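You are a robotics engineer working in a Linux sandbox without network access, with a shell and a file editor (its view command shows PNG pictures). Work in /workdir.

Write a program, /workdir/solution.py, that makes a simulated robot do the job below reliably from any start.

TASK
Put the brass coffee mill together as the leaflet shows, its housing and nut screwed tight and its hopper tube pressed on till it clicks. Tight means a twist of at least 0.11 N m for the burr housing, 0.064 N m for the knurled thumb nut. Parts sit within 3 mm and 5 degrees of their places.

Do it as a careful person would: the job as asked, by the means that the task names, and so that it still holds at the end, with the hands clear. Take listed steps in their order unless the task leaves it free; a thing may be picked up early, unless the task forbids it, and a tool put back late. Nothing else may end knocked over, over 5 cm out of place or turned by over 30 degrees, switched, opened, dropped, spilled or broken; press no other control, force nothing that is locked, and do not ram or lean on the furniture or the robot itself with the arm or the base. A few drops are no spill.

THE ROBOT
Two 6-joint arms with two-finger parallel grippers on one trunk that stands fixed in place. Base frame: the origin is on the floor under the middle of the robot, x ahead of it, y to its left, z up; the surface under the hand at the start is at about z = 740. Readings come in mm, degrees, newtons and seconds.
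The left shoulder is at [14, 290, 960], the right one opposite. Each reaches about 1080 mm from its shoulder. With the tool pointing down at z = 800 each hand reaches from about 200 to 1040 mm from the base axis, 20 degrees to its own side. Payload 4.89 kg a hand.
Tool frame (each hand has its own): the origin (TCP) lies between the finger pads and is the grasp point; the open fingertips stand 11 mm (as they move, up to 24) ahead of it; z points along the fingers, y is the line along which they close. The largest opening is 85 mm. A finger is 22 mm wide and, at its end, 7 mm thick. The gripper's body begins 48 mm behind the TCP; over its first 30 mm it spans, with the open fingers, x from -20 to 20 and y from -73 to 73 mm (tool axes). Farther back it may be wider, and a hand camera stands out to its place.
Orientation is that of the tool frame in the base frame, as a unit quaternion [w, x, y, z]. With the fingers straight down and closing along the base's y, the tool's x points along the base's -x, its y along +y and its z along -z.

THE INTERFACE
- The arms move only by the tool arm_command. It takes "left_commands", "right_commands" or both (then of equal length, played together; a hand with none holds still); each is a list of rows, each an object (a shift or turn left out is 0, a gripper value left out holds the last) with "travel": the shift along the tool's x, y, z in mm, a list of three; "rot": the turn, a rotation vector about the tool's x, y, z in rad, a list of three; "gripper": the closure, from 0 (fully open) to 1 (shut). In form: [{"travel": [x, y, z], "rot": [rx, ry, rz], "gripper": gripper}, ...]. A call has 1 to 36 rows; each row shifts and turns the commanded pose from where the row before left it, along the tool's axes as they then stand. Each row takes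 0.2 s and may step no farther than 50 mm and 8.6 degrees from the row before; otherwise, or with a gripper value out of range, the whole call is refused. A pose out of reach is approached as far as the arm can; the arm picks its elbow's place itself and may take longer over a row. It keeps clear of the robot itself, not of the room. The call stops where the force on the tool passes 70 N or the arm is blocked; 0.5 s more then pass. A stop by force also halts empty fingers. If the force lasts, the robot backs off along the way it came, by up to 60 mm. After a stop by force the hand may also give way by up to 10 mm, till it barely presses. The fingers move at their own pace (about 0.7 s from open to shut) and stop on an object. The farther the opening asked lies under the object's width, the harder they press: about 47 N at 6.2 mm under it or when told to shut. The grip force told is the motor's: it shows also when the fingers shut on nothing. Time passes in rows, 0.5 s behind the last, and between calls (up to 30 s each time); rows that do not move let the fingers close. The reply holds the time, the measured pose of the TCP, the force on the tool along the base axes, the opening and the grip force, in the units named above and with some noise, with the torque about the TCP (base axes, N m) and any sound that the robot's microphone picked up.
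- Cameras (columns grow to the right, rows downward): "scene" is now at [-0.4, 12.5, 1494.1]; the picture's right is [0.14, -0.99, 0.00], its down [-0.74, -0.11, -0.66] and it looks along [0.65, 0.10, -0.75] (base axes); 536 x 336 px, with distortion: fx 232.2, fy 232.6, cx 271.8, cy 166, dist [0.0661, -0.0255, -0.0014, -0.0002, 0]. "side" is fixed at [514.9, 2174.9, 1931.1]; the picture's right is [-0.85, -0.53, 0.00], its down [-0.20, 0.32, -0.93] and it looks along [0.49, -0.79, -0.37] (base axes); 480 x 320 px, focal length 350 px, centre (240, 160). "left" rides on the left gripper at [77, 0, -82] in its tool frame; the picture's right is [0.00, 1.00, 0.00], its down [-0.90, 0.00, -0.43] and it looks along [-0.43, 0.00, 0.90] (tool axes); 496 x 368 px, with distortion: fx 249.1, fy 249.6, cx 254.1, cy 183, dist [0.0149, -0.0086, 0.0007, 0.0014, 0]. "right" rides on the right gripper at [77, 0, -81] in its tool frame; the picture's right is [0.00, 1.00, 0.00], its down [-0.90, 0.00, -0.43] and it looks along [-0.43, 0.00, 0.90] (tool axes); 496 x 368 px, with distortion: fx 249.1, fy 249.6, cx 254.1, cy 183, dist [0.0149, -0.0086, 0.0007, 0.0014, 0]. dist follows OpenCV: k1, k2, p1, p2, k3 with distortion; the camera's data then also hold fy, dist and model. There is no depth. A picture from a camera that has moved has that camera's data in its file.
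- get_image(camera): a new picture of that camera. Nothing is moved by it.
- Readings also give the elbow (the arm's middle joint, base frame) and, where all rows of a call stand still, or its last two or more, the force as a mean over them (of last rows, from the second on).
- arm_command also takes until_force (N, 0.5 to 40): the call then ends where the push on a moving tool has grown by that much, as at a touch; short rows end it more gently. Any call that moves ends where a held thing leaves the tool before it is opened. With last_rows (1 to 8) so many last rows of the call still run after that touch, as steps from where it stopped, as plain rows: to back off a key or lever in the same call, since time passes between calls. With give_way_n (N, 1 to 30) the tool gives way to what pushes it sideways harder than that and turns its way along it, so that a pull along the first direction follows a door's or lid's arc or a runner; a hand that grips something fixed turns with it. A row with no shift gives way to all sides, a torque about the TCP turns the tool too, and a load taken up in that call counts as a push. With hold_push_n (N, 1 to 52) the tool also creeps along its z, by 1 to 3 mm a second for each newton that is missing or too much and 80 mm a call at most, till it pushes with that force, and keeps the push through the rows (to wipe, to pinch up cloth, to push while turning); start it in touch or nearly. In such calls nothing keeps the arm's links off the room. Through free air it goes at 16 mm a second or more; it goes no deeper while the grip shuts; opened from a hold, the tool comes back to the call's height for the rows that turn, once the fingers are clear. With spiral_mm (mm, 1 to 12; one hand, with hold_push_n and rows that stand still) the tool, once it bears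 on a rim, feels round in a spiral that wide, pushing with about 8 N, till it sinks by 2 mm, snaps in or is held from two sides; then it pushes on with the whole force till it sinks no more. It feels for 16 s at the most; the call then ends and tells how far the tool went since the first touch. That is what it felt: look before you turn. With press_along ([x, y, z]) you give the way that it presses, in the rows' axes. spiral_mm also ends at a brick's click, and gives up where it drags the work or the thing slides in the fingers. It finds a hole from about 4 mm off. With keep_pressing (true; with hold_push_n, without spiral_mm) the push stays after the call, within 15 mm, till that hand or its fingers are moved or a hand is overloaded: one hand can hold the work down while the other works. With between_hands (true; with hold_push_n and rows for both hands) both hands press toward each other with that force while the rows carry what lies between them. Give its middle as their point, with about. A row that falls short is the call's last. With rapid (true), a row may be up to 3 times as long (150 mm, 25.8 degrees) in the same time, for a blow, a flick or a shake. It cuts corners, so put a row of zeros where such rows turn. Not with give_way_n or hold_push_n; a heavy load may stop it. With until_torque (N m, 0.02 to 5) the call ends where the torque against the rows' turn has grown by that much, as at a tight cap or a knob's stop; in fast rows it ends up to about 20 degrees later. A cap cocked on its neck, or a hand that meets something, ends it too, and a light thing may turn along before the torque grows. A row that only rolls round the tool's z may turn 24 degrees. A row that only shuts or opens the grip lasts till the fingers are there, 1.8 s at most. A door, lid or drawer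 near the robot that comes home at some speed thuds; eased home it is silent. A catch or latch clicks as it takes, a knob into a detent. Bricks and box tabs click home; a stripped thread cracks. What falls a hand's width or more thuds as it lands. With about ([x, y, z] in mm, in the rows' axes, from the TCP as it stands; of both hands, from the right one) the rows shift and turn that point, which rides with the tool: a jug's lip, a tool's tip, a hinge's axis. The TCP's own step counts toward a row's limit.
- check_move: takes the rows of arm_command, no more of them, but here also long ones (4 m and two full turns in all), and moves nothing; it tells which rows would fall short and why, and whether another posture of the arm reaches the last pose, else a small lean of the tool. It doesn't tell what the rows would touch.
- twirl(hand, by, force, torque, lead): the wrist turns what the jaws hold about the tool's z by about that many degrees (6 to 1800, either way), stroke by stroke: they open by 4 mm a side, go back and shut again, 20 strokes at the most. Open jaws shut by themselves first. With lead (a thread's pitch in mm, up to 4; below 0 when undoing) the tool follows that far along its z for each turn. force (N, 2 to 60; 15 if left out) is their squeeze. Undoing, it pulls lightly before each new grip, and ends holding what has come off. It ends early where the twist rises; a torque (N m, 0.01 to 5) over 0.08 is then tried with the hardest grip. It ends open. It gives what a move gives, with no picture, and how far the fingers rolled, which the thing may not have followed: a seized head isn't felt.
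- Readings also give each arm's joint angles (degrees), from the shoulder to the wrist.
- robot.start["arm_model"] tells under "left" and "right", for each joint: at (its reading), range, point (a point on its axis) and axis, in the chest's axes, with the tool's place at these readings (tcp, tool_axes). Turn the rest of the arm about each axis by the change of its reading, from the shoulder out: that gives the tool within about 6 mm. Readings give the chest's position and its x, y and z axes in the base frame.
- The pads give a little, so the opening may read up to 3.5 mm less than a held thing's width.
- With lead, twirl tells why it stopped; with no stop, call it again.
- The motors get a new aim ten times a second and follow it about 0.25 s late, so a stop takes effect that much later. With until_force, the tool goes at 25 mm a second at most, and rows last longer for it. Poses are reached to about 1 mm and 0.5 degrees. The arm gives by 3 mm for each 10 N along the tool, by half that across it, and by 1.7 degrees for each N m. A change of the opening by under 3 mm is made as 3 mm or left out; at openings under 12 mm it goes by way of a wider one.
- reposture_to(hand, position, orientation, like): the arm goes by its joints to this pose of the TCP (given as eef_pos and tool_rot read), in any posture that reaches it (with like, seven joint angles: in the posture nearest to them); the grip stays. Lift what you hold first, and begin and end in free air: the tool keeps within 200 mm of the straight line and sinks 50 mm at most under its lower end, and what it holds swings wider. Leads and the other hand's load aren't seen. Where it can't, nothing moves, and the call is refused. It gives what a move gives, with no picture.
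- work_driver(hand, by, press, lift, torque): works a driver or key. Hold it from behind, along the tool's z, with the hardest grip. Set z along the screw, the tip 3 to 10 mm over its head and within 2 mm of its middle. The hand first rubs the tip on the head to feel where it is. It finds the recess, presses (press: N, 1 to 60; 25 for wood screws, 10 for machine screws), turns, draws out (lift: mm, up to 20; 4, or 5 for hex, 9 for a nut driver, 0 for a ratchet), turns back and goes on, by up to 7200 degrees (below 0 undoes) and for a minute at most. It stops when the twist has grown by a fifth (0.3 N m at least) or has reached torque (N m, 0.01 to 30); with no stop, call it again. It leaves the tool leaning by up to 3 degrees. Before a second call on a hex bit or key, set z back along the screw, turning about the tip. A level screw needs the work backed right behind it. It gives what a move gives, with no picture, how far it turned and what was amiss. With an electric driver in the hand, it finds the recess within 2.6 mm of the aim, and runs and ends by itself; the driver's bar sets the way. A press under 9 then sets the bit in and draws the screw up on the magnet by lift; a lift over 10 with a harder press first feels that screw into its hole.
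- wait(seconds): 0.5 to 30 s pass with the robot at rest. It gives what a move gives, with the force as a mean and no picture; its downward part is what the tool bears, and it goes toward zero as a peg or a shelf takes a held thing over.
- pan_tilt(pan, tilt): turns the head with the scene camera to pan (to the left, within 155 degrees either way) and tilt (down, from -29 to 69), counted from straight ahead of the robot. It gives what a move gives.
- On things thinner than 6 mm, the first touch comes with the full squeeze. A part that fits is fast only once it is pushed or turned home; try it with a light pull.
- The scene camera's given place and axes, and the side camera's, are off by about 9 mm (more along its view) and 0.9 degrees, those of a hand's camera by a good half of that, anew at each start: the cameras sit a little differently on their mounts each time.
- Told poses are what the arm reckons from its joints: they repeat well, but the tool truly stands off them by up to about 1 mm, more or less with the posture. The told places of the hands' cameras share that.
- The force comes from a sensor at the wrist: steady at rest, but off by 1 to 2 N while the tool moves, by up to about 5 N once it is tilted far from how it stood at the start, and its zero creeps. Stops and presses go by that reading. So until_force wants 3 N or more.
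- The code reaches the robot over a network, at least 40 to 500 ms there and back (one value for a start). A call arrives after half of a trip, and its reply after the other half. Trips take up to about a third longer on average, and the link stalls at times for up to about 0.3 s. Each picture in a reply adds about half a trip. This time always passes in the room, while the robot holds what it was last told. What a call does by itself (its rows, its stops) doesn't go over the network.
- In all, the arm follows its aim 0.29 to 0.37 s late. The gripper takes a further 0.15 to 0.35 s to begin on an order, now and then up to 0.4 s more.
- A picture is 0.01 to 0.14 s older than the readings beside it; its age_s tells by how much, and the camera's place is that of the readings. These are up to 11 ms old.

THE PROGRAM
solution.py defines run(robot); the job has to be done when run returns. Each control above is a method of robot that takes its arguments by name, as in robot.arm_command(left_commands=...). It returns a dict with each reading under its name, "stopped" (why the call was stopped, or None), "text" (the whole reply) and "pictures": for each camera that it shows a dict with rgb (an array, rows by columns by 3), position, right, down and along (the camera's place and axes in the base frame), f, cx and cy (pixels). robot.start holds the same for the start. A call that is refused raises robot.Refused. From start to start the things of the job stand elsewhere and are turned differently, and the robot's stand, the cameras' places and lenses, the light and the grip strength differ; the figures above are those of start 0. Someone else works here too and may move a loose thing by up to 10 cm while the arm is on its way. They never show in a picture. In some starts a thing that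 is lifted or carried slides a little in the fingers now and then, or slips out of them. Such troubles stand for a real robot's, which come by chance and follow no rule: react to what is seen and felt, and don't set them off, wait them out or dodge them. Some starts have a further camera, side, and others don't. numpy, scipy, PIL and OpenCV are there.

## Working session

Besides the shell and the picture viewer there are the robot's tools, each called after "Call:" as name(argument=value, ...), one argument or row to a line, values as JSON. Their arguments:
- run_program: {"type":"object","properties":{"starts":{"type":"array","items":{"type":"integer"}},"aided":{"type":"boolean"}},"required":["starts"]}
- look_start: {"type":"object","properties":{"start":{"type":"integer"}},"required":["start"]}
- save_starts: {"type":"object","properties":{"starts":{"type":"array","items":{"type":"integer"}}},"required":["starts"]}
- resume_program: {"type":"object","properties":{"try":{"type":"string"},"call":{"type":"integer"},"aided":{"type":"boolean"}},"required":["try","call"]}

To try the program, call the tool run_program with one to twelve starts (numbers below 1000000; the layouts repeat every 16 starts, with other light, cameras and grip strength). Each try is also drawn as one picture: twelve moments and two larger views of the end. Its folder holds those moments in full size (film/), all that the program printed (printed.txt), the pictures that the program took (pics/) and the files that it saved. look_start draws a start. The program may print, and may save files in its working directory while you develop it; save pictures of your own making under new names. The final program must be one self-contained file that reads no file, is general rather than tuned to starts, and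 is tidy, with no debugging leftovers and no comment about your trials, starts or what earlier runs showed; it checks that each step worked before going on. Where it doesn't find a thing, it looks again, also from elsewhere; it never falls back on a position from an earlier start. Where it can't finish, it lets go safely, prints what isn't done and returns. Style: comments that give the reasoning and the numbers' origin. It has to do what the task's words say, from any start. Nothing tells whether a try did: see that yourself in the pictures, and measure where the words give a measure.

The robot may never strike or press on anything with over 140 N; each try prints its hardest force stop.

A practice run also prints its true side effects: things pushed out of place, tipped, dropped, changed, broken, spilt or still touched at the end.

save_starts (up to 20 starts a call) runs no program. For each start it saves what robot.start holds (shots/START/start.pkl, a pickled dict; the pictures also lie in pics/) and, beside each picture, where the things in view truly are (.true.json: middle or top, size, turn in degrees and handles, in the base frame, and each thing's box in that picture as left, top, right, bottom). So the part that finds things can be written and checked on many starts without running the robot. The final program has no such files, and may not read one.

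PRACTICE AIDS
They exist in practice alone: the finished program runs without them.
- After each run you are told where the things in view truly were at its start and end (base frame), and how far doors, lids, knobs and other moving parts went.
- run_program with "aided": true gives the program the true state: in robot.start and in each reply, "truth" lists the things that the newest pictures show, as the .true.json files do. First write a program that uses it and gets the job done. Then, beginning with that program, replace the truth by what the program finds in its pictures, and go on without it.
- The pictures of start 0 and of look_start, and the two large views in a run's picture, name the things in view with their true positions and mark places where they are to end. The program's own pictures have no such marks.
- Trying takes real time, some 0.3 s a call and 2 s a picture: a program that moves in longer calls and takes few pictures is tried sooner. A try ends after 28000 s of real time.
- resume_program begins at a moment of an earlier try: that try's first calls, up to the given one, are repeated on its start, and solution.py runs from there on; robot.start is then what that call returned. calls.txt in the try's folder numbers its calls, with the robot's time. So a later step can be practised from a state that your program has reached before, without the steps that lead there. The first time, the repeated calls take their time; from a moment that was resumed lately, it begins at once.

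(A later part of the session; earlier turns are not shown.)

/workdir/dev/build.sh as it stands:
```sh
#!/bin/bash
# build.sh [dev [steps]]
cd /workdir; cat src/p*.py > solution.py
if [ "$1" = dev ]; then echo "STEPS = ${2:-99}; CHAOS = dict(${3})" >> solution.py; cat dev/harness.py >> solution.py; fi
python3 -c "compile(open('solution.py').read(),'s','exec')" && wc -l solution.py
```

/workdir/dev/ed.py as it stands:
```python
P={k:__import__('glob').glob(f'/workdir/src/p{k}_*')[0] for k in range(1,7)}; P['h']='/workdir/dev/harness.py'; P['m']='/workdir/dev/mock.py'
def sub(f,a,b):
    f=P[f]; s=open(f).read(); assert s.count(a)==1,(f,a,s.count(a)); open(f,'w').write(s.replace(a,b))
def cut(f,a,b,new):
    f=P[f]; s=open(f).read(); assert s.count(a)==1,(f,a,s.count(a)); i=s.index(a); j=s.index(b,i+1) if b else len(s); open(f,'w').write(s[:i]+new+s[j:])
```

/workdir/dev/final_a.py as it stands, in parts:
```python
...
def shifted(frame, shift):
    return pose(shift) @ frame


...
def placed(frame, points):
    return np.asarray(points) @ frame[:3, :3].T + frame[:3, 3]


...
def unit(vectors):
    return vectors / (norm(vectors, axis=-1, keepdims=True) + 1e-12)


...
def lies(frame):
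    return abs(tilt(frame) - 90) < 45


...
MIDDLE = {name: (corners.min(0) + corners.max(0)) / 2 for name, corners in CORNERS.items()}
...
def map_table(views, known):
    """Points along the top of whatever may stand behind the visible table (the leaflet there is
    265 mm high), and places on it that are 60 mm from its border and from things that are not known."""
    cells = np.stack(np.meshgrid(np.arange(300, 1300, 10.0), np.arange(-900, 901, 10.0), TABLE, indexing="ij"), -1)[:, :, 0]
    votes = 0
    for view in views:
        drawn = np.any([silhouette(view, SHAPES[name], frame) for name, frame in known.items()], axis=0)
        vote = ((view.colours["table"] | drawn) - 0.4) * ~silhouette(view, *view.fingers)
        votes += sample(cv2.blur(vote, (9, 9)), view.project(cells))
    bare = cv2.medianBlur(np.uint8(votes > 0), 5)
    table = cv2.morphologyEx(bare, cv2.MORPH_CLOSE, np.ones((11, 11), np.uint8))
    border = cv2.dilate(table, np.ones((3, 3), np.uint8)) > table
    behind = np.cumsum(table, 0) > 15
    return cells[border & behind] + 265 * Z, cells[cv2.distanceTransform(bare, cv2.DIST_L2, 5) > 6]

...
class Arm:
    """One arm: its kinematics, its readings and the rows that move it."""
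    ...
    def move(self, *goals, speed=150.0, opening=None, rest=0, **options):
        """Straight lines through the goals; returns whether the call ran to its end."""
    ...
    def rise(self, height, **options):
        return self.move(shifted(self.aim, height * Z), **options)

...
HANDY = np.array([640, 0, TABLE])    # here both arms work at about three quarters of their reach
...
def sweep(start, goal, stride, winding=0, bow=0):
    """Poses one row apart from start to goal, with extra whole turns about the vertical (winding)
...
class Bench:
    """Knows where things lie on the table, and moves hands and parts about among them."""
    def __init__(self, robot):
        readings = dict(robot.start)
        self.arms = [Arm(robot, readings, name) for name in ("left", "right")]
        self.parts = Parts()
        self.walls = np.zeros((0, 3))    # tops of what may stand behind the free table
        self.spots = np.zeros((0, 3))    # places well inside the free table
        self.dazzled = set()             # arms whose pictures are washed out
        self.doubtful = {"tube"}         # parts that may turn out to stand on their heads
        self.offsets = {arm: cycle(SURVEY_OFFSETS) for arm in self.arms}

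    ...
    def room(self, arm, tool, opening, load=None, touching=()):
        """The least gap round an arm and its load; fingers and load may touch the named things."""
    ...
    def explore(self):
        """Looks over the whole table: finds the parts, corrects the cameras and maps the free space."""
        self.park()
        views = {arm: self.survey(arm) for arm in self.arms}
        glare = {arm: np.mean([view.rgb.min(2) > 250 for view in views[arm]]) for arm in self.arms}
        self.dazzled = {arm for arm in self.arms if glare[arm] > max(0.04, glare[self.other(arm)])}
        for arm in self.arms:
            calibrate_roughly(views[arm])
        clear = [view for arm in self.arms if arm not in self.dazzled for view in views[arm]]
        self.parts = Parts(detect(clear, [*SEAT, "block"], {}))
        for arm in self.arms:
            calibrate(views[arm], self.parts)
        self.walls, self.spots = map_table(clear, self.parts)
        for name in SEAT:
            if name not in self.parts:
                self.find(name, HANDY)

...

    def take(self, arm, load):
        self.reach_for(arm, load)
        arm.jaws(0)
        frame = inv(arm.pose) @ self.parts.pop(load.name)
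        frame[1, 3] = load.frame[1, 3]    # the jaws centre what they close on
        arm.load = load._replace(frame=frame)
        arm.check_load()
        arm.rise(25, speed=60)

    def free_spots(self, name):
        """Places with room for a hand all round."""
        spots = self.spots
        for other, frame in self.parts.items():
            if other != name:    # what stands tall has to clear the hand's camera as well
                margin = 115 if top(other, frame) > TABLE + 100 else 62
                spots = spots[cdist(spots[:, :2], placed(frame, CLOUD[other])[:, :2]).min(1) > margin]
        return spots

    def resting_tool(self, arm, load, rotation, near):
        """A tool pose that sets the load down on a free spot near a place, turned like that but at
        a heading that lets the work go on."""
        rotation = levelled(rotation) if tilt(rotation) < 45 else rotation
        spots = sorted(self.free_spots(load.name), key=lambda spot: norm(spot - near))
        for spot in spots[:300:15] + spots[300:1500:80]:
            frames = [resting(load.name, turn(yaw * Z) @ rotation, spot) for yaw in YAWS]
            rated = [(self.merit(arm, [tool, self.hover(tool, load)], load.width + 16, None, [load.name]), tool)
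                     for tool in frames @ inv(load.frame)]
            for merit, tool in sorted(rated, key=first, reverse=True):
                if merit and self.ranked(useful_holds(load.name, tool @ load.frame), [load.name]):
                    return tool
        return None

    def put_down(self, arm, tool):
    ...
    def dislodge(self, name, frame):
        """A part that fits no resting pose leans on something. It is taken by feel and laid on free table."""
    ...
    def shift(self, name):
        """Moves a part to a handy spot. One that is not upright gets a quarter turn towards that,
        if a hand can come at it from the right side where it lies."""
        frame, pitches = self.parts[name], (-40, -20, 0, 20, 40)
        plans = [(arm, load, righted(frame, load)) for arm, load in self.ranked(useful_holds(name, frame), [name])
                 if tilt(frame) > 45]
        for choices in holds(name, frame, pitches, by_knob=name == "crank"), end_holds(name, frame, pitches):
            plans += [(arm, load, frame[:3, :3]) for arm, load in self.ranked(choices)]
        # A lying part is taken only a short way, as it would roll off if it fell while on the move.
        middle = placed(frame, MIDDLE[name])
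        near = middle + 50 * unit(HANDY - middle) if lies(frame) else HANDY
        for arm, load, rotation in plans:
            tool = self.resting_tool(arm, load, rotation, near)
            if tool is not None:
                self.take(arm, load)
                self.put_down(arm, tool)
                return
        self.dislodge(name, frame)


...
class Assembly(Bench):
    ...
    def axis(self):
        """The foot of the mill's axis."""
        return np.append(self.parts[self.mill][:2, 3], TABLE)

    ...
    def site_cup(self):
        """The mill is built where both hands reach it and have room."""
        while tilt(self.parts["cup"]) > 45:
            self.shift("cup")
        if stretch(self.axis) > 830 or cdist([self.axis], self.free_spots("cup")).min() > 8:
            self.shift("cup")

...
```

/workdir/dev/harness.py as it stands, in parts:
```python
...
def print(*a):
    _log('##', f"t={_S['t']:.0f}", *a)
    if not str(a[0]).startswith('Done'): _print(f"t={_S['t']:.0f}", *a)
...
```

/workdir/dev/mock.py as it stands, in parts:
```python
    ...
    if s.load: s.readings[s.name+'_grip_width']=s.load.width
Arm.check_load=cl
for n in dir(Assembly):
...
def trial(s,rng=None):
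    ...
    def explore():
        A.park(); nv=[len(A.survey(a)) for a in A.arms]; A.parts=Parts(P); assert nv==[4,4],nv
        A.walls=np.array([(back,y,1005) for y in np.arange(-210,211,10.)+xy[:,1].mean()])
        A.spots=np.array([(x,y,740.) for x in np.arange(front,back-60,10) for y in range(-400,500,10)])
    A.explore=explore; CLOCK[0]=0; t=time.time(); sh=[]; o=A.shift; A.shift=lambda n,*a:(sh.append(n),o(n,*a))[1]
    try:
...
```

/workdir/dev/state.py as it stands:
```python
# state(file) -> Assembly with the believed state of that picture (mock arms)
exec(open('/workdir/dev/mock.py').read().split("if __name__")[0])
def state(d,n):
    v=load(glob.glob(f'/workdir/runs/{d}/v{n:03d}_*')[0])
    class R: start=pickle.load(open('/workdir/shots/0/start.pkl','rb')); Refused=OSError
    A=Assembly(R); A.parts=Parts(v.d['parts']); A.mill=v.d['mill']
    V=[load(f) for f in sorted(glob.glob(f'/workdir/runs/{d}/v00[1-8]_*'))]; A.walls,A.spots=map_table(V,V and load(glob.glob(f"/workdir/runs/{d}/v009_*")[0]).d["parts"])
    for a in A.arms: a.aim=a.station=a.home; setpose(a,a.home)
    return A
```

```bash
cd /workdir && cat > /tmp/e.py <<'EOF'
exec(open('/workdir/dev/ed.py').read())
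sub(5,'''    def take(self, arm, load):
''','''    def take(self, arm, load, lift=25):
''')
sub(5,'''        arm.rise(25, speed=60)

''','''        arm.rise(lift, speed=60)

    def skim(self, arm, place):
        """Takes a load to a place just over the table, if that way is free."""
        goal = shifted(arm.aim, (place - placed(arm.held, MIDDLE[arm.load.name])) * [1, 1, 0])
        if all(self.room(arm, tool, arm.opening, arm.load) > 3 for tool in sweep(arm.aim, goal, 10)):
            arm.move(goal, speed=25, until_force=6)

''')
cut(5,'''        # A lying part is taken only a short way''',None,'''        near = HANDY
        if lies(frame):    # the mean of the nearest spots (1 cm square each) lies inward, if a border is near
            middle = placed(frame, MIDDLE[name])
            near = self.spots[norm(self.spots - middle - 50 * unit(HANDY - middle), axis=1).argsort()[:800]].mean(0)
        for arm, load, rotation in plans:
            tool = self.resting_tool(arm, load, rotation, near)
            if tool is not None:
                self.take(arm, load, lift=10)
                if lies(frame):    # it would roll far after a fall, so it is only raised away from the border
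                    self.skim(arm, placed(tool @ load.frame, MIDDLE[name]))
                arm.rise(15, speed=60)
                return self.put_down(arm, tool)
        self.dislodge(name, frame)
''')
EOF
python3 /tmp/e.py && cat > /tmp/edge2.py <<'EOF'
exec(open('/workdir/dev/state.py').read())
import re
o=Bench.skim
def w(s,arm,place):
    a=arm.aim[:3,3].copy(); goal=shifted(arm.aim,(place-placed(arm.held,MIDDLE['tube']))*[1,1,0])
    r=[round(s.room(arm,t,arm.opening,arm.load)) for t in sweep(arm.aim,goal,10)]
    o(s,arm,place); print('  ',arm.name,'from',a[:2].round(),'to',place[:2].round(),'skimmed',round(norm(arm.aim[:3,3]-a)),'mill',s.axis[:2].round(),r if min(r)<4 else '')
Bench.skim=w
for s in map(int,sys.argv[1:]):
    d=glob.glob(f'/workdir/runs/0[34][2379]_start{s}')[0].split('/')[-1]
    L=open(f'/workdir/runs/{d}/log.txt').read(); i=L.index('fit spot<reach_for tube'); n=int(re.findall(r'^v(\d+)',L[:i],re.M)[-1])
    A=state(d,n); print(s,s%16,'front',A.spots[abs(A.spots[:,1])<6][:,0].min()-60,end=''); A.shift('tube')
EOF
python3 /tmp/edge2.py 212 228 244 214 230 246 203 219 235 224 237 225 226 227 229 231 232 233 234 236 238 239
```

```text
212 4 front 460.0   left from [512.  -7.] to [540. -80.] skimmed 75 mill [619.  23.] 
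228 4 front 450.0   right from [511.  -2.] to [540. -80.] skimmed 76 mill [619.  23.] 
244 4 front 450.0   left from [510.  -8.] to [540. -90.] skimmed 84 mill [618.  20.] 
214 6 front 620.0   left from [657.  33.] to [770.  10.] skimmed 116 mill [668. -78.] 
230 6 front 610.0   left from [653.  33.] to [750.  20.] skimmed 98 mill [667. -80.] 
246 6 front 610.0   left from [653.  35.] to [760.  20.] skimmed 108 mill [668. -79.] 
203 11 front 570.0   right from [682. -25.] to [720. -20.] skimmed 38 mill [618.  62.] 
219 11 front 570.0   right from [680. -19.] to [720. -20.] skimmed 40 mill [624.  74.] 
235 11 front 570.0   right from [682. -23.] to [720. -20.] skimmed 38 mill [619.  63.] 
224 0 front 500.0   left from [605.  75.] to [690. 100.] skimmed 88 mill [636. -21.] 
237 13 front 480.0   right from [613.  33.] to [660.  50.] skimmed 47 mill [687. -77.] 
225 1 front 540.0   left from [686. 225.] to [710. 170.] skimmed 57 mill [625.  14.] 
226 2 front 490.0   left from [847. 181.] to [760. 140.] skimmed 96 mill [561. -40.] 
227 3 front 620.0   left from [900. 229.] to [860. 190.] skimmed 56 mill [677. -92.] 
229 5 front 480.0   left from [764. 347.] to [700. 310.] skimmed 74 mill [ 621. -141.] 
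231 7 front 450.0   left from [687. 134.] to [680.  80.] skimmed 48 mill [559.  32.] 
232 8 front 450.0   right from [598. 358.] to [620. 310.] skimmed 53 mill [623. 139.] 
233 9 front 490.0   left from [670. 410.] to [670. 360.] skimmed 47 mill [639.   1.] 
234 10 front 500.0   left from [670. 243.] to [670. 200.] skimmed 50 mill [557.  31.] 
236 12 front 510.0   left from [783. 130.] to [760. 110.] skimmed 30 mill [658.  32.] 
238 14 front 630.0   left from [908. 179.] to [840. 150.] skimmed 74 mill [690.   1.] 
239 15 front 540.0   left from [694. 374.] to [700. 320.] skimmed 52 mill [608. -59.] 
```

```bash
cd /workdir && cat > /tmp/e.py <<'EOF'
exec(open('/workdir/dev/ed.py').read())
sub(3,'''    265 mm high), and places on it that are 60 mm from its border and from things that are not known."""''',
'''    265 mm high), the places on it that are 60 mm from its border and from things that are not
    known, and those that are 130 mm from them."""''')
sub(3,'''    return cells[border & behind] + 265 * Z, cells[cv2.distanceTransform(bare, cv2.DIST_L2, 5) > 6]''',
'''    depth = 10 * cv2.distanceTransform(bare, cv2.DIST_L2, 5)
    return cells[border & behind] + 265 * Z, cells[depth > 60], cells[depth > 130]''')
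sub(5,'''        self.dazzled = set() ''','''        self.inland = np.zeros((0, 3))   # those that also leave a part some room to roll
        self.dazzled = set() ''')
sub(5,'self.walls, self.spots = map_table','self.walls, self.spots, self.inland = map_table')
sub(5,'''    def free_spots(self, name):
        """Places with room for a hand all round."""
        spots = self.spots
''','''    def free(self, spots, name):
        """Those of the spots where a hand would have room all round the named part."""
''')
sub(5,'sorted(self.free_spots(load.name), key','sorted(self.free(self.spots, load.name), key')
sub(6,'self.free_spots("cup")','self.free(self.spots, "cup")')
cut(5,'''        if lies(frame):    # the mean of''','''        for arm, load, rotation in plans:''','''        if lies(frame):    # it would roll after a fall, so it goes only a short way, and is raised inland
            near = placed(frame, MIDDLE[name])
            near = near + 50 * unit(HANDY - near)
            near = min(self.free(self.inland, name), key=lambda spot: norm(spot - near), default=near)
''')
sub(5,'''                if lies(frame):    # it would roll far after a fall, so it is only raised away from the border
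''','''                if lies(frame):
''')
sub('m','''for y in range(-400,500,10)])
''','''for y in range(-400,500,10)]); A.inland=A.spots[(A.spots[:,0]>front+70)&(A.spots[:,0]<back-130)]
''')
EOF
python3 /tmp/e.py && sed -i 's/A.walls,A.spots=map_table/A.walls,A.spots,A.inland=map_table/' dev/state.py && grep -n "free_spots\|map_table" dev/*.py src/*.py | grep -v final_a | cut -c1-120; python3 /tmp/edge2.py 212 228 244 214 230 246 203 219 235 224 237 225 226 227 229 231 232 233 234 236 238 239; python3 dev/mock.py 0 | cut -c1-120
```

```text
dev/mp.py:4:    d=D[k]; V=[load(f) for f in sorted(glob.glob(d+'/v00[1-8]_*'))]; P=load(glob.glob(d+'/v009_*')[0]).d['pa
dev/scen.py:11:        else: S = job.free_spots(name); c = S[norm(S - HANDY - 30 * X, axis=1).argmin()]; h = 150
dev/state.py:7:    V=[load(f) for f in sorted(glob.glob(f'/workdir/runs/{d}/v00[1-8]_*'))]; A.walls,A.spots,A.inland=map
dev/tm.py:8:    try: W,S=map_table(V)
dev/tm.py:9:    except TypeError: W,S=map_table(V,tr or pickle.load(open(glob.glob(d+'/v009*')[0],'rb'))['parts'])
dev/tm2.py:7:    W,S=map_table(V); m=abs(S[:,1])<100
src/p3_vision.py:420:def map_table(views, known):
src/p5_bench.py:247:        self.walls, self.spots, self.inland = map_table(clear, self.parts)
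212 4 front 460.0   left from [512.  -7.] to [ 590. -150.] skimmed 160 mill [619.  23.] 
228 4 front 450.0   right from [511.  -2.] to [ 580. -140.] skimmed 0 mill [619.  23.] [5, 5, 5, 5, 5, 5, 5, 5, 5, 5, 5, 4, -2, -8, -12, -13]
244 4 front 450.0   left from [510.  -8.] to [560. 140.] skimmed 160 mill [618.  20.] 
214 6 front 620.0   left from [657.  33.] to [740.  30.] skimmed 84 mill [668. -78.] 
230 6 front 610.0   left from [653.  33.] to [730.  40.] skimmed 78 mill [667. -80.] 
246 6 front 610.0   left from [653.  35.] to [730.  40.] skimmed 78 mill [668. -79.] 
203 11 front 570.0   right from [682. -25.] to [700. -40.] skimmed 23 mill [618.  62.] 
219 11 front 570.0   right from [680. -19.] to [700. -40.] skimmed 29 mill [624.  74.] 
235 11 front 570.0   right from [682. -23.] to [700. -40.] skimmed 24 mill [619.  63.] 
224 0 front 500.0   left from [605.  75.] to [630. 110.] skimmed 43 mill [636. -21.] 
237 13 front 480.0   right from [613.  33.] to [630.  40.] skimmed 16 mill [687. -77.] 
225 1 front 540.0   left from [686. 225.] to [680. 170.] skimmed 54 mill [625.  14.] 
226 2 front 490.0   left from [847. 181.] to [800. 150.] skimmed 56 mill [561. -40.] 
227 3 front 620.0   left from [900. 229.] to [860. 190.] skimmed 56 mill [677. -92.] 
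229 5 front 480.0   left from [764. 347.] to [710. 330.] skimmed 57 mill [ 621. -141.] 
231 7 front 450.0   left from [687. 134.] to [680.  80.] skimmed 48 mill [559.  32.] 
232 8 front 450.0   right from [598. 358.] to [610. 310.] skimmed 50 mill [623. 139.] 
233 9 front 490.0   left from [670. 410.] to [670. 360.] skimmed 47 mill [639.   1.] 
234 10 front 500.0   left from [670. 243.] to [660. 200.] skimmed 51 mill [557.  31.] 
236 12 front 510.0   left from [783. 130.] to [760. 110.] skimmed 30 mill [658.  32.] 
238 14 front 630.0   left from [908. 179.] to [870. 150.] skimmed 49 mill [690.   1.] 
239 15 front 540.0   left from [694. 374.] to [680. 320.] skimmed 51 mill [608. -59.] 
0  FAIL screw the burr housing into the cup: the housing does not come tight [640.01 -20.  ] ['cup'] 251s cpu 4
1  FAIL screw the burr housing into the cup: the housing does not come tight [667.  20.] ['cup'] 252s cpu 3
2  FAIL screw the burr housing into the cup: the housing does not come tight [582.96 -89.98] ['cup'] 255s cpu 3
3  FAIL screw the burr housing into the cup: the housing does not come tight [676.97 -89.99] ['cup'] 244s cpu 3
4  FAIL screw the burr housing into the cup: the housing does not come tight [617.  20.] ['cup'] 252s cpu 3
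5  FAIL screw the burr housing into the cup: the housing does not come tight [ 625. -144.] [] 236s cpu 2
6  FAIL screw the burr housing into the cup: the housing does not come tight [647.98 -70.01] ['cup'] 254s cpu 2
7  FAIL screw the burr housing into the cup: the housing does not come tight [572.3  40. ] ['cup'] 251s cpu 4
8  FAIL screw the burr housing into the cup: the housing does not come tight [627. 138.] [] 230s cpu 2
9  FAIL screw the burr housing into the cup: the housing does not come tight [641.    -0.01] ['cup'] 261s cpu 4
10  FAIL screw the burr housing into the cup: the housing does not come tight [567.88  40.  ] ['cup'] 252s cpu 3
11  FAIL screw the burr housing into the cup: the housing does not come tight [633.84  69.96] ['cup'] 252s cpu 3
12  FAIL screw the burr housing into the cup: the housing does not come tight [638.01  40.  ] ['cup'] 250s cpu 3
13  FAIL screw the burr housing into the cup: the housing does not come tight [683.01 -80.  ] ['cup'] 252s cpu 4
14  FAIL screw the burr housing into the cup: the housing does not come tight [687.99  -0.  ] ['cup'] 248s cpu 3
15  FAIL screw the burr housing into the cup: the housing does not come tight [614.83 -59.99] ['cup'] 257s cpu 4
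```

```bash
cd /workdir && cat > /tmp/e.py <<'EOF'
exec(open('/workdir/dev/ed.py').read())
cut(5,'''    def skim(self''','''    def free(self''','''    def skim(self, arm, place):
        """Takes a load to a place slowly and just over the table, if there is a free way."""
        goal = shifted(arm.aim, (place - placed(arm.held, MIDDLE[arm.load.name])) * [1, 1, 0])
        for bow in (0, 20, -20, 40, -40):
            way = sweep(arm.aim, goal, 10, bow=bow)
            if all(self.room(arm, tool, arm.opening, arm.load) > 5 for tool in way[1:]):
                arm.move(*way, speed=25, until_force=6)
                return

''')
sub(5,'lift=10)','lift=12)')
sub(5,'''                arm.rise(15, speed=60)
''','''                arm.rise(13, speed=60)
''')
sub('m','Arm.check_load=cl','Arm.check_load=cl; Arm.wind=lambda *a:True')
EOF
python3 /tmp/e.py; python3 /tmp/edge2.py 212 228 244 214 246 203; python3 dev/mock.py 0 | cut -c1-120; python3 dev/mock.py 4 | cut -c1-150
```

```text
212 4 front 460.0   left from [512.  -7.] to [ 590. -150.] skimmed 160 mill [619.  23.] 
228 4 front 450.0   right from [511.  -2.] to [ 580. -140.] skimmed 0 mill [619.  23.] [7, 7, 7, 7, 7, 7, 7, 7, 7, 7, 7, 4, -2, -7, -11, -13]
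244 4 front 450.0   left from [510.  -8.] to [560. 140.] skimmed 160 mill [618.  20.] 
214 6 front 620.0   left from [657.  33.] to [740.  30.] skimmed 84 mill [668. -78.] 
246 6 front 610.0   left from [653.  35.] to [730.  40.] skimmed 78 mill [668. -79.] 
203 11 front 570.0   right from [682. -25.] to [700. -40.] skimmed 23 mill [618.  62.] 
[66, -54, -8] 0  ok [640.01 -20.  ] ['cup', 'tube', 'tube'] 463s cpu 16
[64, -55, 4] 1  ok [667.  20.] ['cup', 'tube'] 459s cpu 13
[94, 49, -40] 2  ok [582.96 -89.98] ['cup', 'tube', 'tube', 'crank'] 512s cpu 15
[50, -39, 6] 3  ok [676.97 -89.99] ['cup', 'tube'] 450s cpu 13
[113, 24, -21] 4  ok [617.  20.] ['cup', 'tube'] 450s cpu 14
[-103, 31, -13] 5  ok [ 625. -144.] ['tube', 'tube'] 456s cpu 16
[53, -51, 8] 6  ok [647.98 -70.01] ['cup', 'tube'] 460s cpu 12
[69, -65, 9] 7  ok [572.3  40. ] ['cup', 'tube'] 465s cpu 20
[47, -42, 2] 8  ok [627. 138.] ['tube'] 438s cpu 15
[-100, -25, 19] 9  ok [641.    -0.01] ['cup', 'tube'] 454s cpu 16
[-74, 60, 15] 10  ok [567.88  40.  ] ['cup', 'tube'] 453s cpu 16
[88, -46, -1] 11  ok [633.84  69.96] ['cup', 'tube', 'tube'] 476s cpu 14
[-108, -33, 12] 12  ok [638.01  40.  ] ['cup', 'tube', 'tube', 'crank'] 525s cpu 19
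[91, 46, -13] 13  ok [683.01 -80.  ] ['cup', 'tube'] 463s cpu 15
[-65, 55, -5] 14  ok [687.99  -0.  ] ['cup', 'tube', 'tube'] 509s cpu 23
[-118, -28, 17] 15  ok [614.83 -59.99] ['cup', 'tube'] 456s cpu 13
Still running in the background as job /tmp/bash_jobs.1000/d0dc11ce07d0 (pid 12180).
```

```bash
cd /workdir && kill -- -$(cat /tmp/bash_jobs.1000/d0dc11ce07d0/pid); cat > /tmp/e.py <<'EOF'
exec(open('/workdir/dev/ed.py').read())
cut(5,'''    def skim(self''','''    def free(self''','''    def skim(self, arm, place):
        """Takes a load slowly and just over the table towards a place, as far as the way is free."""
        way = (place - placed(arm.held, MIDDLE[arm.load.name])) * [1, 1, 0]
        for goal in (shifted(arm.aim, share * way) for share in (1, 0.6, 0.3)):
            if all(self.room(arm, tool, arm.opening, arm.load) > 5 for tool in sweep(arm.aim, goal, 10)[1:]):
                arm.move(goal, speed=25, until_force=6)
                return

''')
EOF
python3 /tmp/e.py; python3 /tmp/edge2.py 228; nproc; for s in $(seq 224 239); do echo -n "$((s%16)):"; awk '/Done: put the ring/{f=1} /Done: press/{f=0} f&&/ take<shift/{n++} END{printf "%d ", n}' runs/04[23]_start$s/log.txt; done
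```

```text
228 4 front 450.0   right from [511.  -2.] to [ 580. -140.] skimmed 88 mill [619.  23.] [7, 7, 7, 7, 7, 7, 7, 7, 7, 7, 7, 4, -2, -7, -11, -13]
2
0:3 1:1 2:2 3:1 4:2 5:2 6:1 7:1 8:1 9:1 10:3 11:2 12:2 13:1 14:2 15:1 
```

```bash
cd /workdir && dev/build.sh dev
```

```text
1953 solution.py
```

Call:
run_program(
  starts=[255,246,260,262,276,278,267,272],
)

```text
start 255: the program ran to its end; ended at 842 s after 379 calls; force stops 0; side effects: none; picture: runs/045_start255/film.png
truly, at the start (base frame, mm): mill cup middle [802.0, 173.0, 762.0], turned -159.0 degrees; burr spindle middle [830.0, 30.0, 813.0], turned -103.0 degrees; ring burr middle [650.0, 14.0, 752.0], turned -130.0 degrees; domed lid middle [774.0, 510.0, 750.0], turned 157.0 degrees; mill crank middle [600.0, 219.0, 756.0], turned 56.0 degrees; burr housing middle [848.0, 334.0, 756.0], turned -27.0 degrees; hopper tube middle [689.0, 371.0, 765.0], turned 23.0 degrees; knurled thumb nut middle [950.0, -168.0, 746.0], turned 40.0 degrees; spindle block middle [830.0, 30.0, 749.0], turned -103.0 degrees
truly, at the end (base frame, mm): mill cup middle [608.0, -58.0, 762.0], turned 177.0 degrees; ring burr middle [608.0, -58.0, 807.0], turned -121.0 degrees; domed lid middle [608.0, -58.0, 881.0], turned 124.0 degrees; mill crank middle [571.0, -60.0, 907.0], turned -177.0 degrees; burr housing middle [608.0, -58.0, 793.0], turned -50.0 degrees; hopper tube middle [608.0, -58.0, 839.0], turned -59.0 degrees; knurled thumb nut middle [607.0, -59.0, 912.0], turned -107.0 degrees
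t=309 Trying again: the ring is not in the fingers.
t=842 end cpu 58 calls 375

start 246: the program ran to its end; ended at 718 s after 361 calls; force stops 0; side effects: none; picture: runs/045_start246/film.png
truly, at the start (base frame, mm): mill cup middle [779.0, 4.0, 762.0], turned 1.0 degrees; burr spindle middle [918.0, -119.0, 813.0], turned -96.0 degrees; ring burr middle [817.0, -100.0, 752.0], turned 25.0 degrees; domed lid middle [756.0, 215.0, 750.0], turned 135.0 degrees; mill crank middle [804.0, -228.0, 756.0], turned 19.0 degrees; burr housing middle [853.0, 143.0, 756.0], turned -44.0 degrees; hopper tube middle [653.0, 32.0, 765.0], turned 80.0 degrees; knurled thumb nut middle [948.0, 56.0, 746.0], turned 142.0 degrees; spindle block middle [918.0, -119.0, 749.0], turned -96.0 degrees
truly, at the end (base frame, mm): mill cup middle [668.0, -78.0, 762.0], turned 0.0 degrees; domed lid middle [668.0, -78.0, 881.0], turned 150.0 degrees; mill crank middle [632.0, -83.0, 907.0], turned -172.0 degrees; burr housing middle [668.0, -78.0, 793.0], turned 164.0 degrees; hopper tube middle [668.0, -78.0, 839.0], turned 44.0 degrees; knurled thumb nut middle [667.0, -78.0, 912.0], turned -104.0 degrees
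t=718 end cpu 55 calls 357

start 260: the program ran to its end; ended at 699 s after 342 calls; force stops 0; side effects: none; picture: runs/045_start260/film.png
truly, at the start (base frame, mm): mill cup middle [816.0, 190.0, 762.0], turned -2.0 degrees; burr spindle middle [817.0, -200.0, 813.0], turned -126.0 degrees; ring burr middle [610.0, -179.0, 752.0], turned 165.0 degrees; domed lid middle [631.0, -67.0, 750.0], turned -16.0 degrees; mill crank middle [565.0, -390.0, 756.0], turned -112.0 degrees; burr housing middle [710.0, 24.0, 756.0], turned -76.0 degrees; hopper tube middle [512.0, -10.0, 765.0], turned 88.0 degrees; knurled thumb nut middle [708.0, -237.0, 746.0], turned -138.0 degrees; spindle block middle [817.0, -200.0, 749.0], turned -126.0 degrees
truly, at the end (base frame, mm): mill cup middle [617.0, 23.0, 762.0], turned -31.0 degrees; burr spindle middle [617.0, 23.0, 847.0], turned -39.0 degrees; ring burr middle [617.0, 22.0, 807.0], turned 119.0 degrees; domed lid middle [617.0, 23.0, 881.0], turned -61.0 degrees; mill crank middle [640.0, 51.0, 907.0], turned 51.0 degrees; burr housing middle [617.0, 23.0, 793.0], turned -76.0 degrees; hopper tube middle [617.0, 23.0, 839.0], turned -104.0 degrees; knurled thumb nut middle [617.0, 24.0, 912.0], turned 166.0 degrees
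t=698 end cpu 54 calls 338

start 262: the program ran to its end; ended at 915 s after 425 calls; force stops 0; side effects: none; picture: runs/045_start262/film.png
truly, at the start (base frame, mm): mill cup middle [779.0, 4.0, 762.0], turned 1.0 degrees; burr spindle middle [918.0, -119.0, 813.0], turned -96.0 degrees; ring burr middle [817.0, -100.0, 752.0], turned 25.0 degrees; domed lid middle [756.0, 215.0, 750.0], turned 135.0 degrees; mill crank middle [804.0, -228.0, 756.0], turned 19.0 degrees; burr housing middle [853.0, 143.0, 756.0], turned -44.0 degrees; hopper tube middle [653.0, 32.0, 765.0], turned 80.0 degrees
truly, at the end (base frame, mm): mill cup middle [668.0, -78.0, 762.0], turned 0.0 degrees; burr spindle middle [668.0, -78.0, 847.0], turned 99.0 degrees; ring burr middle [668.0, -79.0, 807.0], turned 99.0 degrees; domed lid middle [668.0, -79.0, 881.0], turned -70.0 degrees; mill crank middle [631.0, -84.0, 907.0], turned -171.0 degrees; burr housing middle [668.0, -78.0, 793.0], turned 164.0 degrees; hopper tube middle [668.0, -78.0, 839.0], turned 64.0 degrees; knurled thumb nut middle [667.0, -79.0, 912.0], turned -101.0 degrees
t=365 Trying again: the tube is not in the fingers.
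t=506 Trying again: the lid is not in the fingers.
t=649 Trying again: the nut is not where it was.
t=915 end cpu 66 calls 419

start 276: the program ran to its end; ended at 741 s after 360 calls; force stops 0; side effects: none; picture: runs/045_start276/film.png
truly, at the start (base frame, mm): mill cup middle [816.0, 189.0, 762.0], turned -2.0 degrees; burr spindle middle [817.0, -201.0, 813.0], turned -126.0 degrees; ring burr middle [610.0, -179.0, 752.0], turned 165.0 degrees; domed lid middle [631.0, -68.0, 750.0], turned -17.0 degrees; mill crank middle [565.0, -391.0, 756.0], turned -112.0 degrees; burr housing middle [710.0, 23.0, 756.0], turned -76.0 degrees; hopper tube middle [512.0, -10.0, 765.0], turned 88.0 degrees; knurled thumb nut middle [707.0, -238.0, 746.0], turned -138.0 degrees; spindle block middle [817.0, -200.0, 749.0], turned -126.0 degrees
truly, at the end (base frame, mm): mill cup middle [618.0, 24.0, 762.0], turned -28.0 degrees; burr spindle middle [618.0, 25.0, 847.0], turned -41.0 degrees; ring burr middle [618.0, 24.0, 807.0], turned 117.0 degrees; domed lid middle [619.0, 25.0, 881.0], turned -62.0 degrees; mill crank middle [643.0, 52.0, 907.0], turned 49.0 degrees; burr housing middle [618.0, 24.0, 793.0], turned -72.0 degrees; hopper tube middle [618.0, 24.0, 839.0], turned -61.0 degrees; knurled thumb nut middle [619.0, 25.0, 912.0], turned 164.0 degrees
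t=740 end cpu 54 calls 356

start 278: the program ran to its end; ended at 796 s after 392 calls; force stops 0; side effects: none; picture: runs/045_start278/film.png
truly, at the start (base frame, mm): mill cup middle [779.0, 4.0, 762.0], turned 1.0 degrees; burr spindle middle [918.0, -119.0, 813.0], turned -96.0 degrees; ring burr middle [817.0, -99.0, 752.0], turned 25.0 degrees; domed lid middle [756.0, 215.0, 750.0], turned 135.0 degrees; mill crank middle [804.0, -228.0, 756.0], turned 19.0 degrees; burr housing middle [853.0, 143.0, 756.0], turned -44.0 degrees; hopper tube middle [653.0, 32.0, 765.0], turned 80.0 degrees; knurled thumb nut middle [948.0, 56.0, 746.0], turned 142.0 degrees
truly, at the end (base frame, mm): mill cup middle [667.0, -78.0, 762.0], turned 2.0 degrees; domed lid middle [667.0, -79.0, 881.0], turned -77.0 degrees; mill crank middle [631.0, -84.0, 907.0], turned -172.0 degrees; burr housing middle [667.0, -78.0, 793.0], turned 166.0 degrees; hopper tube middle [667.0, -78.0, 839.0], turned 87.0 degrees; knurled thumb nut middle [666.0, -79.0, 912.0], turned 166.0 degrees
t=329 Trying again: the tube is not where it was.
t=796 end cpu 58 calls 388

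start 267: the program ran to its end; ended at 846 s after 373 calls; force stops 0; side effects: none; picture: runs/045_start267/film.png
truly, at the start (base frame, mm): mill cup middle [722.0, 293.0, 762.0], turned -77.0 degrees; burr spindle middle [855.0, -143.0, 813.0], turned -61.0 degrees; ring burr middle [790.0, -52.0, 752.0], turned 23.0 degrees; domed lid middle [886.0, 54.0, 750.0], turned -118.0 degrees; mill crank middle [639.0, -152.0, 756.0], turned -52.0 degrees; burr housing middle [832.0, 169.0, 756.0], turned 73.0 degrees; hopper tube middle [683.0, -20.0, 765.0], turned 114.0 degrees; knurled thumb nut middle [788.0, 30.0, 746.0], turned -150.0 degrees; spindle block middle [855.0, -143.0, 749.0], turned -61.0 degrees
truly, at the end (base frame, mm): mill cup middle [637.0, 71.0, 762.0], turned -136.0 degrees; burr spindle middle [636.0, 70.0, 847.0], turned 13.0 degrees; ring burr middle [637.0, 71.0, 807.0], turned 34.0 degrees; domed lid middle [637.0, 70.0, 881.0], turned -88.0 degrees; mill crank middle [601.0, 62.0, 907.0], turned -167.0 degrees; burr housing middle [637.0, 71.0, 793.0], turned -105.0 degrees; hopper tube middle [637.0, 71.0, 839.0], turned -68.0 degrees; knurled thumb nut middle [636.0, 70.0, 912.0], turned -167.0 degrees
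t=846 end cpu 53 calls 369

start 272: the program ran to its end; ended at 757 s after 390 calls; force stops 0; side effects: none; picture: runs/045_start272/film.png
truly, at the start (base frame, mm): mill cup middle [889.0, -241.0, 762.0], turned 7.0 degrees; burr spindle middle [818.0, -107.0, 813.0], turned -99.0 degrees; ring burr middle [609.0, 146.0, 752.0], turned -84.0 degrees; domed lid middle [659.0, 333.0, 750.0], turned 157.0 degrees; mill crank middle [688.0, -244.0, 756.0], turned -55.0 degrees; burr housing middle [836.0, 11.0, 756.0], turned -113.0 degrees; hopper tube middle [602.0, 75.0, 765.0], turned -7.0 degrees; knurled thumb nut middle [565.0, -159.0, 746.0], turned -163.0 degrees; spindle block middle [818.0, -107.0, 749.0], turned -99.0 degrees
truly, at the end (base frame, mm): mill cup middle [638.0, -23.0, 762.0], turned 15.0 degrees; burr spindle middle [638.0, -23.0, 847.0], turned -171.0 degrees; ring burr middle [638.0, -22.0, 807.0], turned -87.0 degrees; domed lid middle [638.0, -23.0, 881.0], turned -156.0 degrees; mill crank middle [602.0, -29.0, 907.0], turned -171.0 degrees; burr housing middle [638.0, -23.0, 793.0], turned -149.0 degrees; hopper tube middle [638.0, -23.0, 839.0], turned 112.0 degrees; knurled thumb nut middle [637.0, -23.0, 912.0], turned -19.0 degrees
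t=61 Trying again: the cup is not in the fingers.
t=757 end cpu 59 calls 385
```

```bash
cd /workdir && grep -B4 "tube is not in the fingers" runs/045_start262/log.txt | cut -c1-200; grep -A25 "tube is not in the fingers" runs/045_start262/log.txt | grep detect; echo; awk '$2>385 && $2<500 {printf "%s:%s%s ", $1,$2,($4=="get_image"?"P":($4=="wait"?"W":""))}' runs/044_start255/calls.txt; echo; ls runs/044_start255/pics | grep png | tr '\n' ' ' | cut -c1-1400; echo; grep "fit_tube" runs/045_start255/log.txt | cut -c1-170
```

```text
c161 t=355.8 l take<shift n=1 p=[653.7  35.8 787.2] daim=[-0.7 -0.1 -0.2] da=0.6 yaw=-99.5 q7=89 w=50.9 g=42.7 F=[ 0.1 -1.1 -1.7] Tz=0.01  
c162 t=359.0 l skim<shift n=18 p=[700.   34.9 787.7] daim=[0. 0. 0.] da=0.0 yaw=-99.7 q7=90 w=49.9 g=42.3 F=[ 0.2 -0.9  0.1] Tz=0.05 STOP stopped in row 12 (left hand): the force on the tool changed b
c163 t=360.2 l shift<fetch n=2 p=[700.7  34.5 799.8] daim=[-0.7  0.5  0.9] da=0.1 yaw=-99.7 q7=90 w=49.9 g=42.3 F=[-0.3 -1.5 -2.4] Tz=0.04  
c164 t=364.6 l travel<put_down n=30 p=[712.2  35.1 820.6] daim=[0. 0. 0.] da=0.0 yaw=-63.8 q7=46 w=0.0 g=34.7 F=[ 0.01 -0.96  0.01] Tz=0.01 STOP stopped in row 9 (left hand): the held thing left the t
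## t=365 Trying again: the tube is not in the fingers.
   detect tube [712.88   1.49 765.49] tilt [-89.42 -10.21] hd 96.5
   detect tube [712.62   1.5  765.5 ] tilt [-89.36 -10.71] hd -83.2

172:391.9 173:392.1P 174:399.7 175:404.6 176:406.4 177:407.5 178:408.6 179:411.0 180:412.6 181:412.8P 182:418.1 183:418.4P 184:421.9 185:422.1P 186:423.9 187:425.6 188:427.1 189:428.7 190:430.2 191:431.7 192:434.0 193:435.6 194:436.9W 195:438.8 196:441.2 197:443.1 198:444.3W 199:446.2 200:448.0 201:449.5 202:451.0 203:452.6 204:454.1 205:455.6 206:457.1 207:458.7 208:460.2 209:461.9 210:463.1 211:464.8 212:465.9 213:469.8 214:470.0P 215:473.5 216:473.7P 217:475.5 218:477.2 219:478.7 220:480.3 221:482.5 222:484.0 223:485.5 224:487.1 225:488.6 226:490.1 227:491.7 228:493.2 229:495.6 230:496.7 231:499.7 232:499.9P 
000_left.png 000_right.png 000_scene.png 000_side.png 005_left.png 008_left.png 010_left.png 013_left.png 018_right.png 021_right.png 023_right.png 027_right.png 032_left.png 035_left.png 043_left.png 046_left.png 049_left.png 055_left.png 064_left.png 067_left.png 070_left.png 073_left.png 115_left.png 118_left.png 122_left.png 130_right.png 133_right.png 136_right.png 139_left.png 150_left.png 153_left.png 157_left.png 160_left.png 164_left.png 168_left.png 178_left.png 180_left.png 183_left.png 187_left.png 193_left.png 197_left.png 200_left.png 204_left.png 207_left.png 216_left.png 218_left.png 220_left.png 251_left.png 253_left.png 270_left.png 273_left.png 277_left.png 285_left.png 287_left.png 289_left.png 292_left.png 294_left.png 297_left.png 301_left.png 303_left.png 325_left.png 328_left.png 330_left.png 333_left.png 337_left.png 339_left.png 350_left.png 352_left.png 357_right.png 361_right.png 366_right.png 369_right.png 374_right.png 376_right.png 384_right.png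 387_right.png 469_left.png 

c204 t=474.4 l travel<fit_tube n=11 p=[606.3 -58.5 923.1] daim=[ 0.4 -0.1  0.1] da=0.3 yaw=0.1 q7=-31 w=42.5 g=0.0 F=[-0.85  0.34  0.47] Tz=0.0  
v049 fit_tube<run  sq=-44
   fit spot<fit_tube tube s=0.70 [607.44 -57.96 802.43] tilt [0. 0.] hd -0.1 moved [ 0.7   0.65 -0.07]
c206 t=476.4 l fit_tube<run n=3 p=[606.9 -57.3 903.2] daim=[ 0.5 -0.7 -0. ] da=0.4 yaw=0.1 q7=-31 w=42.5 g=0.1 F=[-0.47  0.44  0.49] Tz=0.0  
c207 t=478.1 l bear<fit_tube n=4 p=[606.9 -58.1 899. ] daim=[ 0.5  0.1 -0.8] da=0.3 yaw=0.1 q7=-31 w=42.5 g=0.7 F=[-1.04  1.18  1.02] Tz=0.0  
c208 t=479.6 l bear<fit_tube n=3 p=[607.1 -58.2 898.8] daim=[ 0.2  0.3 -5.4] da=0.4 yaw=0.1 q7=-31 w=42.5 g=1.2 F=[-1.93  1.99 10.06] Tz=0.01  
c209 t=481.2 l bear<fit_tube n=3 p=[607.2 -57.9 898.7] daim=[-0.1  0.2 -6.3] da=0.5 yaw=0.1 q7=-31 w=42.9 g=2.2 F=[-2.13  1.   12.43] Tz=0.02  
c210 t=483.4 l bear<fit_tube n=3 p=[607.2 -57.7 898.9] daim=[-0.3  0.1 -9.9] da=0.4 yaw=0.1 q7=-31 w=40.3 g=5.6 F=[-2.02  2.74 19.1 ] Tz=-0.02  
c211 t=484.9 l bear<fit_tube n=3 p=[607.2 -57.7 898.9] daim=[ -0.5   0.4 -10.5] da=0.4 yaw=0.1 q7=-31 w=40.3 g=5.2 F=[-1.93  2.66 20.22] Tz=-0.01  
c212 t=486.5 l bear<fit_tube n=3 p=[607.3 -57.6 898.7] daim=[ -0.8   0.6 -10.4] da=0.5 yaw=0.1 q7=-31 w=40.3 g=4.9 F=[-1.3   1.85 20.14] Tz=0.0  
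c213 t=488.0 l bear<fit_tube n=3 p=[607.4 -57.7 898.6] daim=[ -1.    0.9 -13.8] da=0.5 yaw=0.1 q7=-31 w=40.3 g=5.5 F=[-2.15  2.31 27.14] Tz=0.0  
c214 t=489.5 l bear<fit_tube n=3 p=[607.4 -57.7 898.6] daim=[ -1.3   1.2 -14.4] da=0.5 yaw=0.1 q7=-31 w=40.3 g=5.2 F=[-2.22  2.3  27.69] Tz=-0.01  
c215 t=491.1 l bear<fit_tube n=3 p=[607.4 -57.3 898.6] daim=[ -1.6   1.1 -14.7] da=0.6 yaw=0.1 q7=-30 w=40.3 g=6.3 F=[-2.28  1.21 29.42] Tz=0.01  
c216 t=492.6 l bear<fit_tube n=3 p=[607.1 -57.6 898.5] daim=[ -1.6   1.5 -17.6] da=0.6 yaw=0.1 q7=-31 w=40.7 g=7.0 F=[-1.82  2.65 33.1 ] Tz=-0.01  
c217 t=494.1 l bear<fit_tube n=3 p=[606.8 -56.9 897.6] daim=[ -1.5   1.1 -18.1] da=0.7 yaw=0.1 q7=-31 w=40.7 g=7.8 F=[-0.94  2.02 35.62] Tz=-0.01  HEARD snap
c218 t=496.6 l ease<fit_tube n=3 p=[604.8 -55.7 897.7] daim=[ 0.5 -0.1 -0.1] da=0.3 yaw=0.1 q7=-31 w=42.2 g=0.0 F=[-0.4  0.9  0.2] Tz=0.0  
c219 t=497.8 l fit_tube<run n=1 p=[604.8 -55.5 912.4] daim=[ 0.5 -0.3  0.2] da=0.3 yaw=0.1 q7=-31 w=42.2 g=0.1 F=[-0.8  1.2  0.7] Tz=-0.01  
```

```bash
cd /workdir && python3 -c "
import cv2,numpy as np
d='runs/044_start255/pics/'
ims=[cv2.imread(d+n+'_left.png') for n in ('218','220','251','253')]
cv2.imwrite('/tmp/m.png',np.vstack([np.hstack(ims[:2]),np.hstack(ims[2:])]))"
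cat > solution.py <<'EOF'
def run(robot):
    r = robot.start
    print(r['stopped'], {k: r[k] for k in r if k.startswith('left_') and 'joint' not in k and 'elbow' not in k}, r.get('heard'))
    robot.get_image(camera='left')
EOF
```

```text
(no output)
```

View /tmp/m.png

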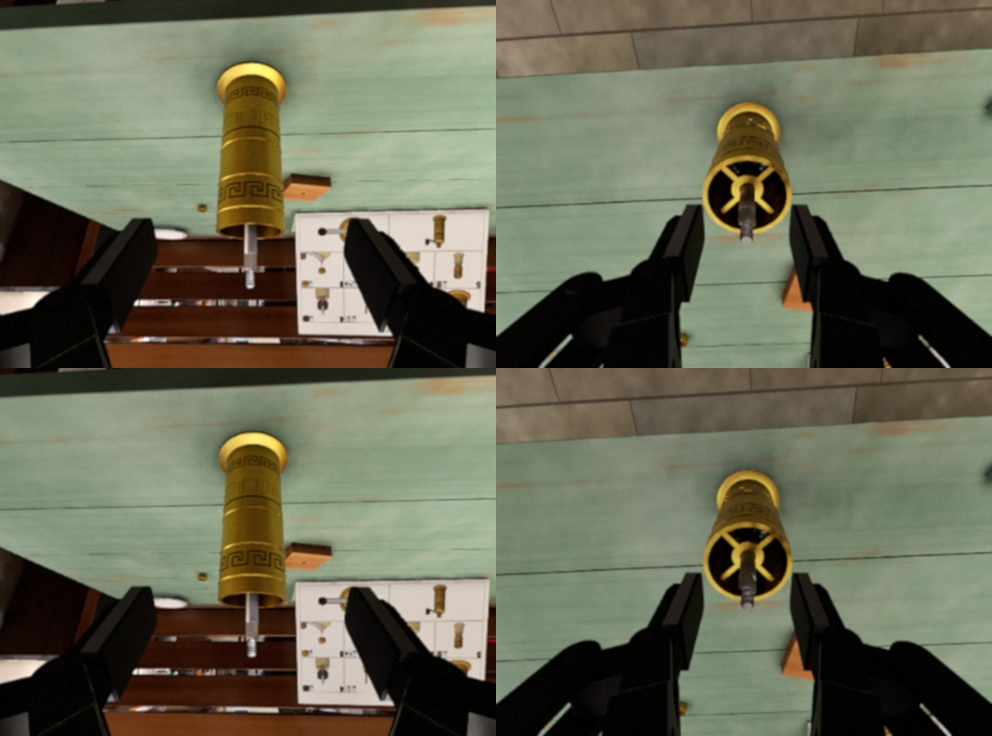

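Call:
resume_program(
  try="044_start255",
  call=193,
)

```text
start 255: the program ran to its end; ended at 436 s after 1 calls; force stops 0; side effects: gmill hopper is still touched; picture: runs/046_start255/film.png
truly, at the start (base frame, mm): mill cup middle [802.0, 173.0, 762.0], turned -159.0 degrees; burr spindle middle [830.0, 30.0, 813.0], turned -103.0 degrees; ring burr middle [650.0, 14.0, 752.0], turned -130.0 degrees; domed lid middle [774.0, 510.0, 750.0], turned 157.0 degrees; mill crank middle [600.0, 219.0, 756.0], turned 56.0 degrees; burr housing middle [848.0, 334.0, 756.0], turned -27.0 degrees; hopper tube middle [689.0, 371.0, 765.0], turned 23.0 degrees; knurled thumb nut middle [950.0, -168.0, 746.0], turned 40.0 degrees; spindle block middle [830.0, 30.0, 749.0], turned -103.0 degrees
truly, at the end (base frame, mm): mill cup middle [610.0, -60.0, 762.0], turned 168.0 degrees; burr spindle middle [611.0, -62.0, 847.0], turned 119.0 degrees; ring burr middle [611.0, -60.0, 807.0], turned -120.0 degrees; domed lid middle [774.0, 510.0, 750.0], turned 157.0 degrees; mill crank middle [600.0, 219.0, 756.0], turned 56.0 degrees; burr housing middle [610.0, -60.0, 793.0], turned -57.0 degrees; hopper tube middle [611.0, -61.0, 840.0], turned -46.0 degrees; spindle block middle [830.0, 30.0, 749.0], turned -103.0 degrees
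stopped in row 1 (left hand): the held thing left the tool; the commanded pose is now the measured one {'left_eef_pos': [611.0, -57.5, 899.1], 'left_tool_rot': [0.003, 0.001, 1.0, 0.008], 'left_wrist_force': [-1.0, 1.4, 1.9], 'left_torque': [-0.16, -0.12, -0.01], 'left_grip_width': 42.5, 'left_gripper_force': 0.0} None
```

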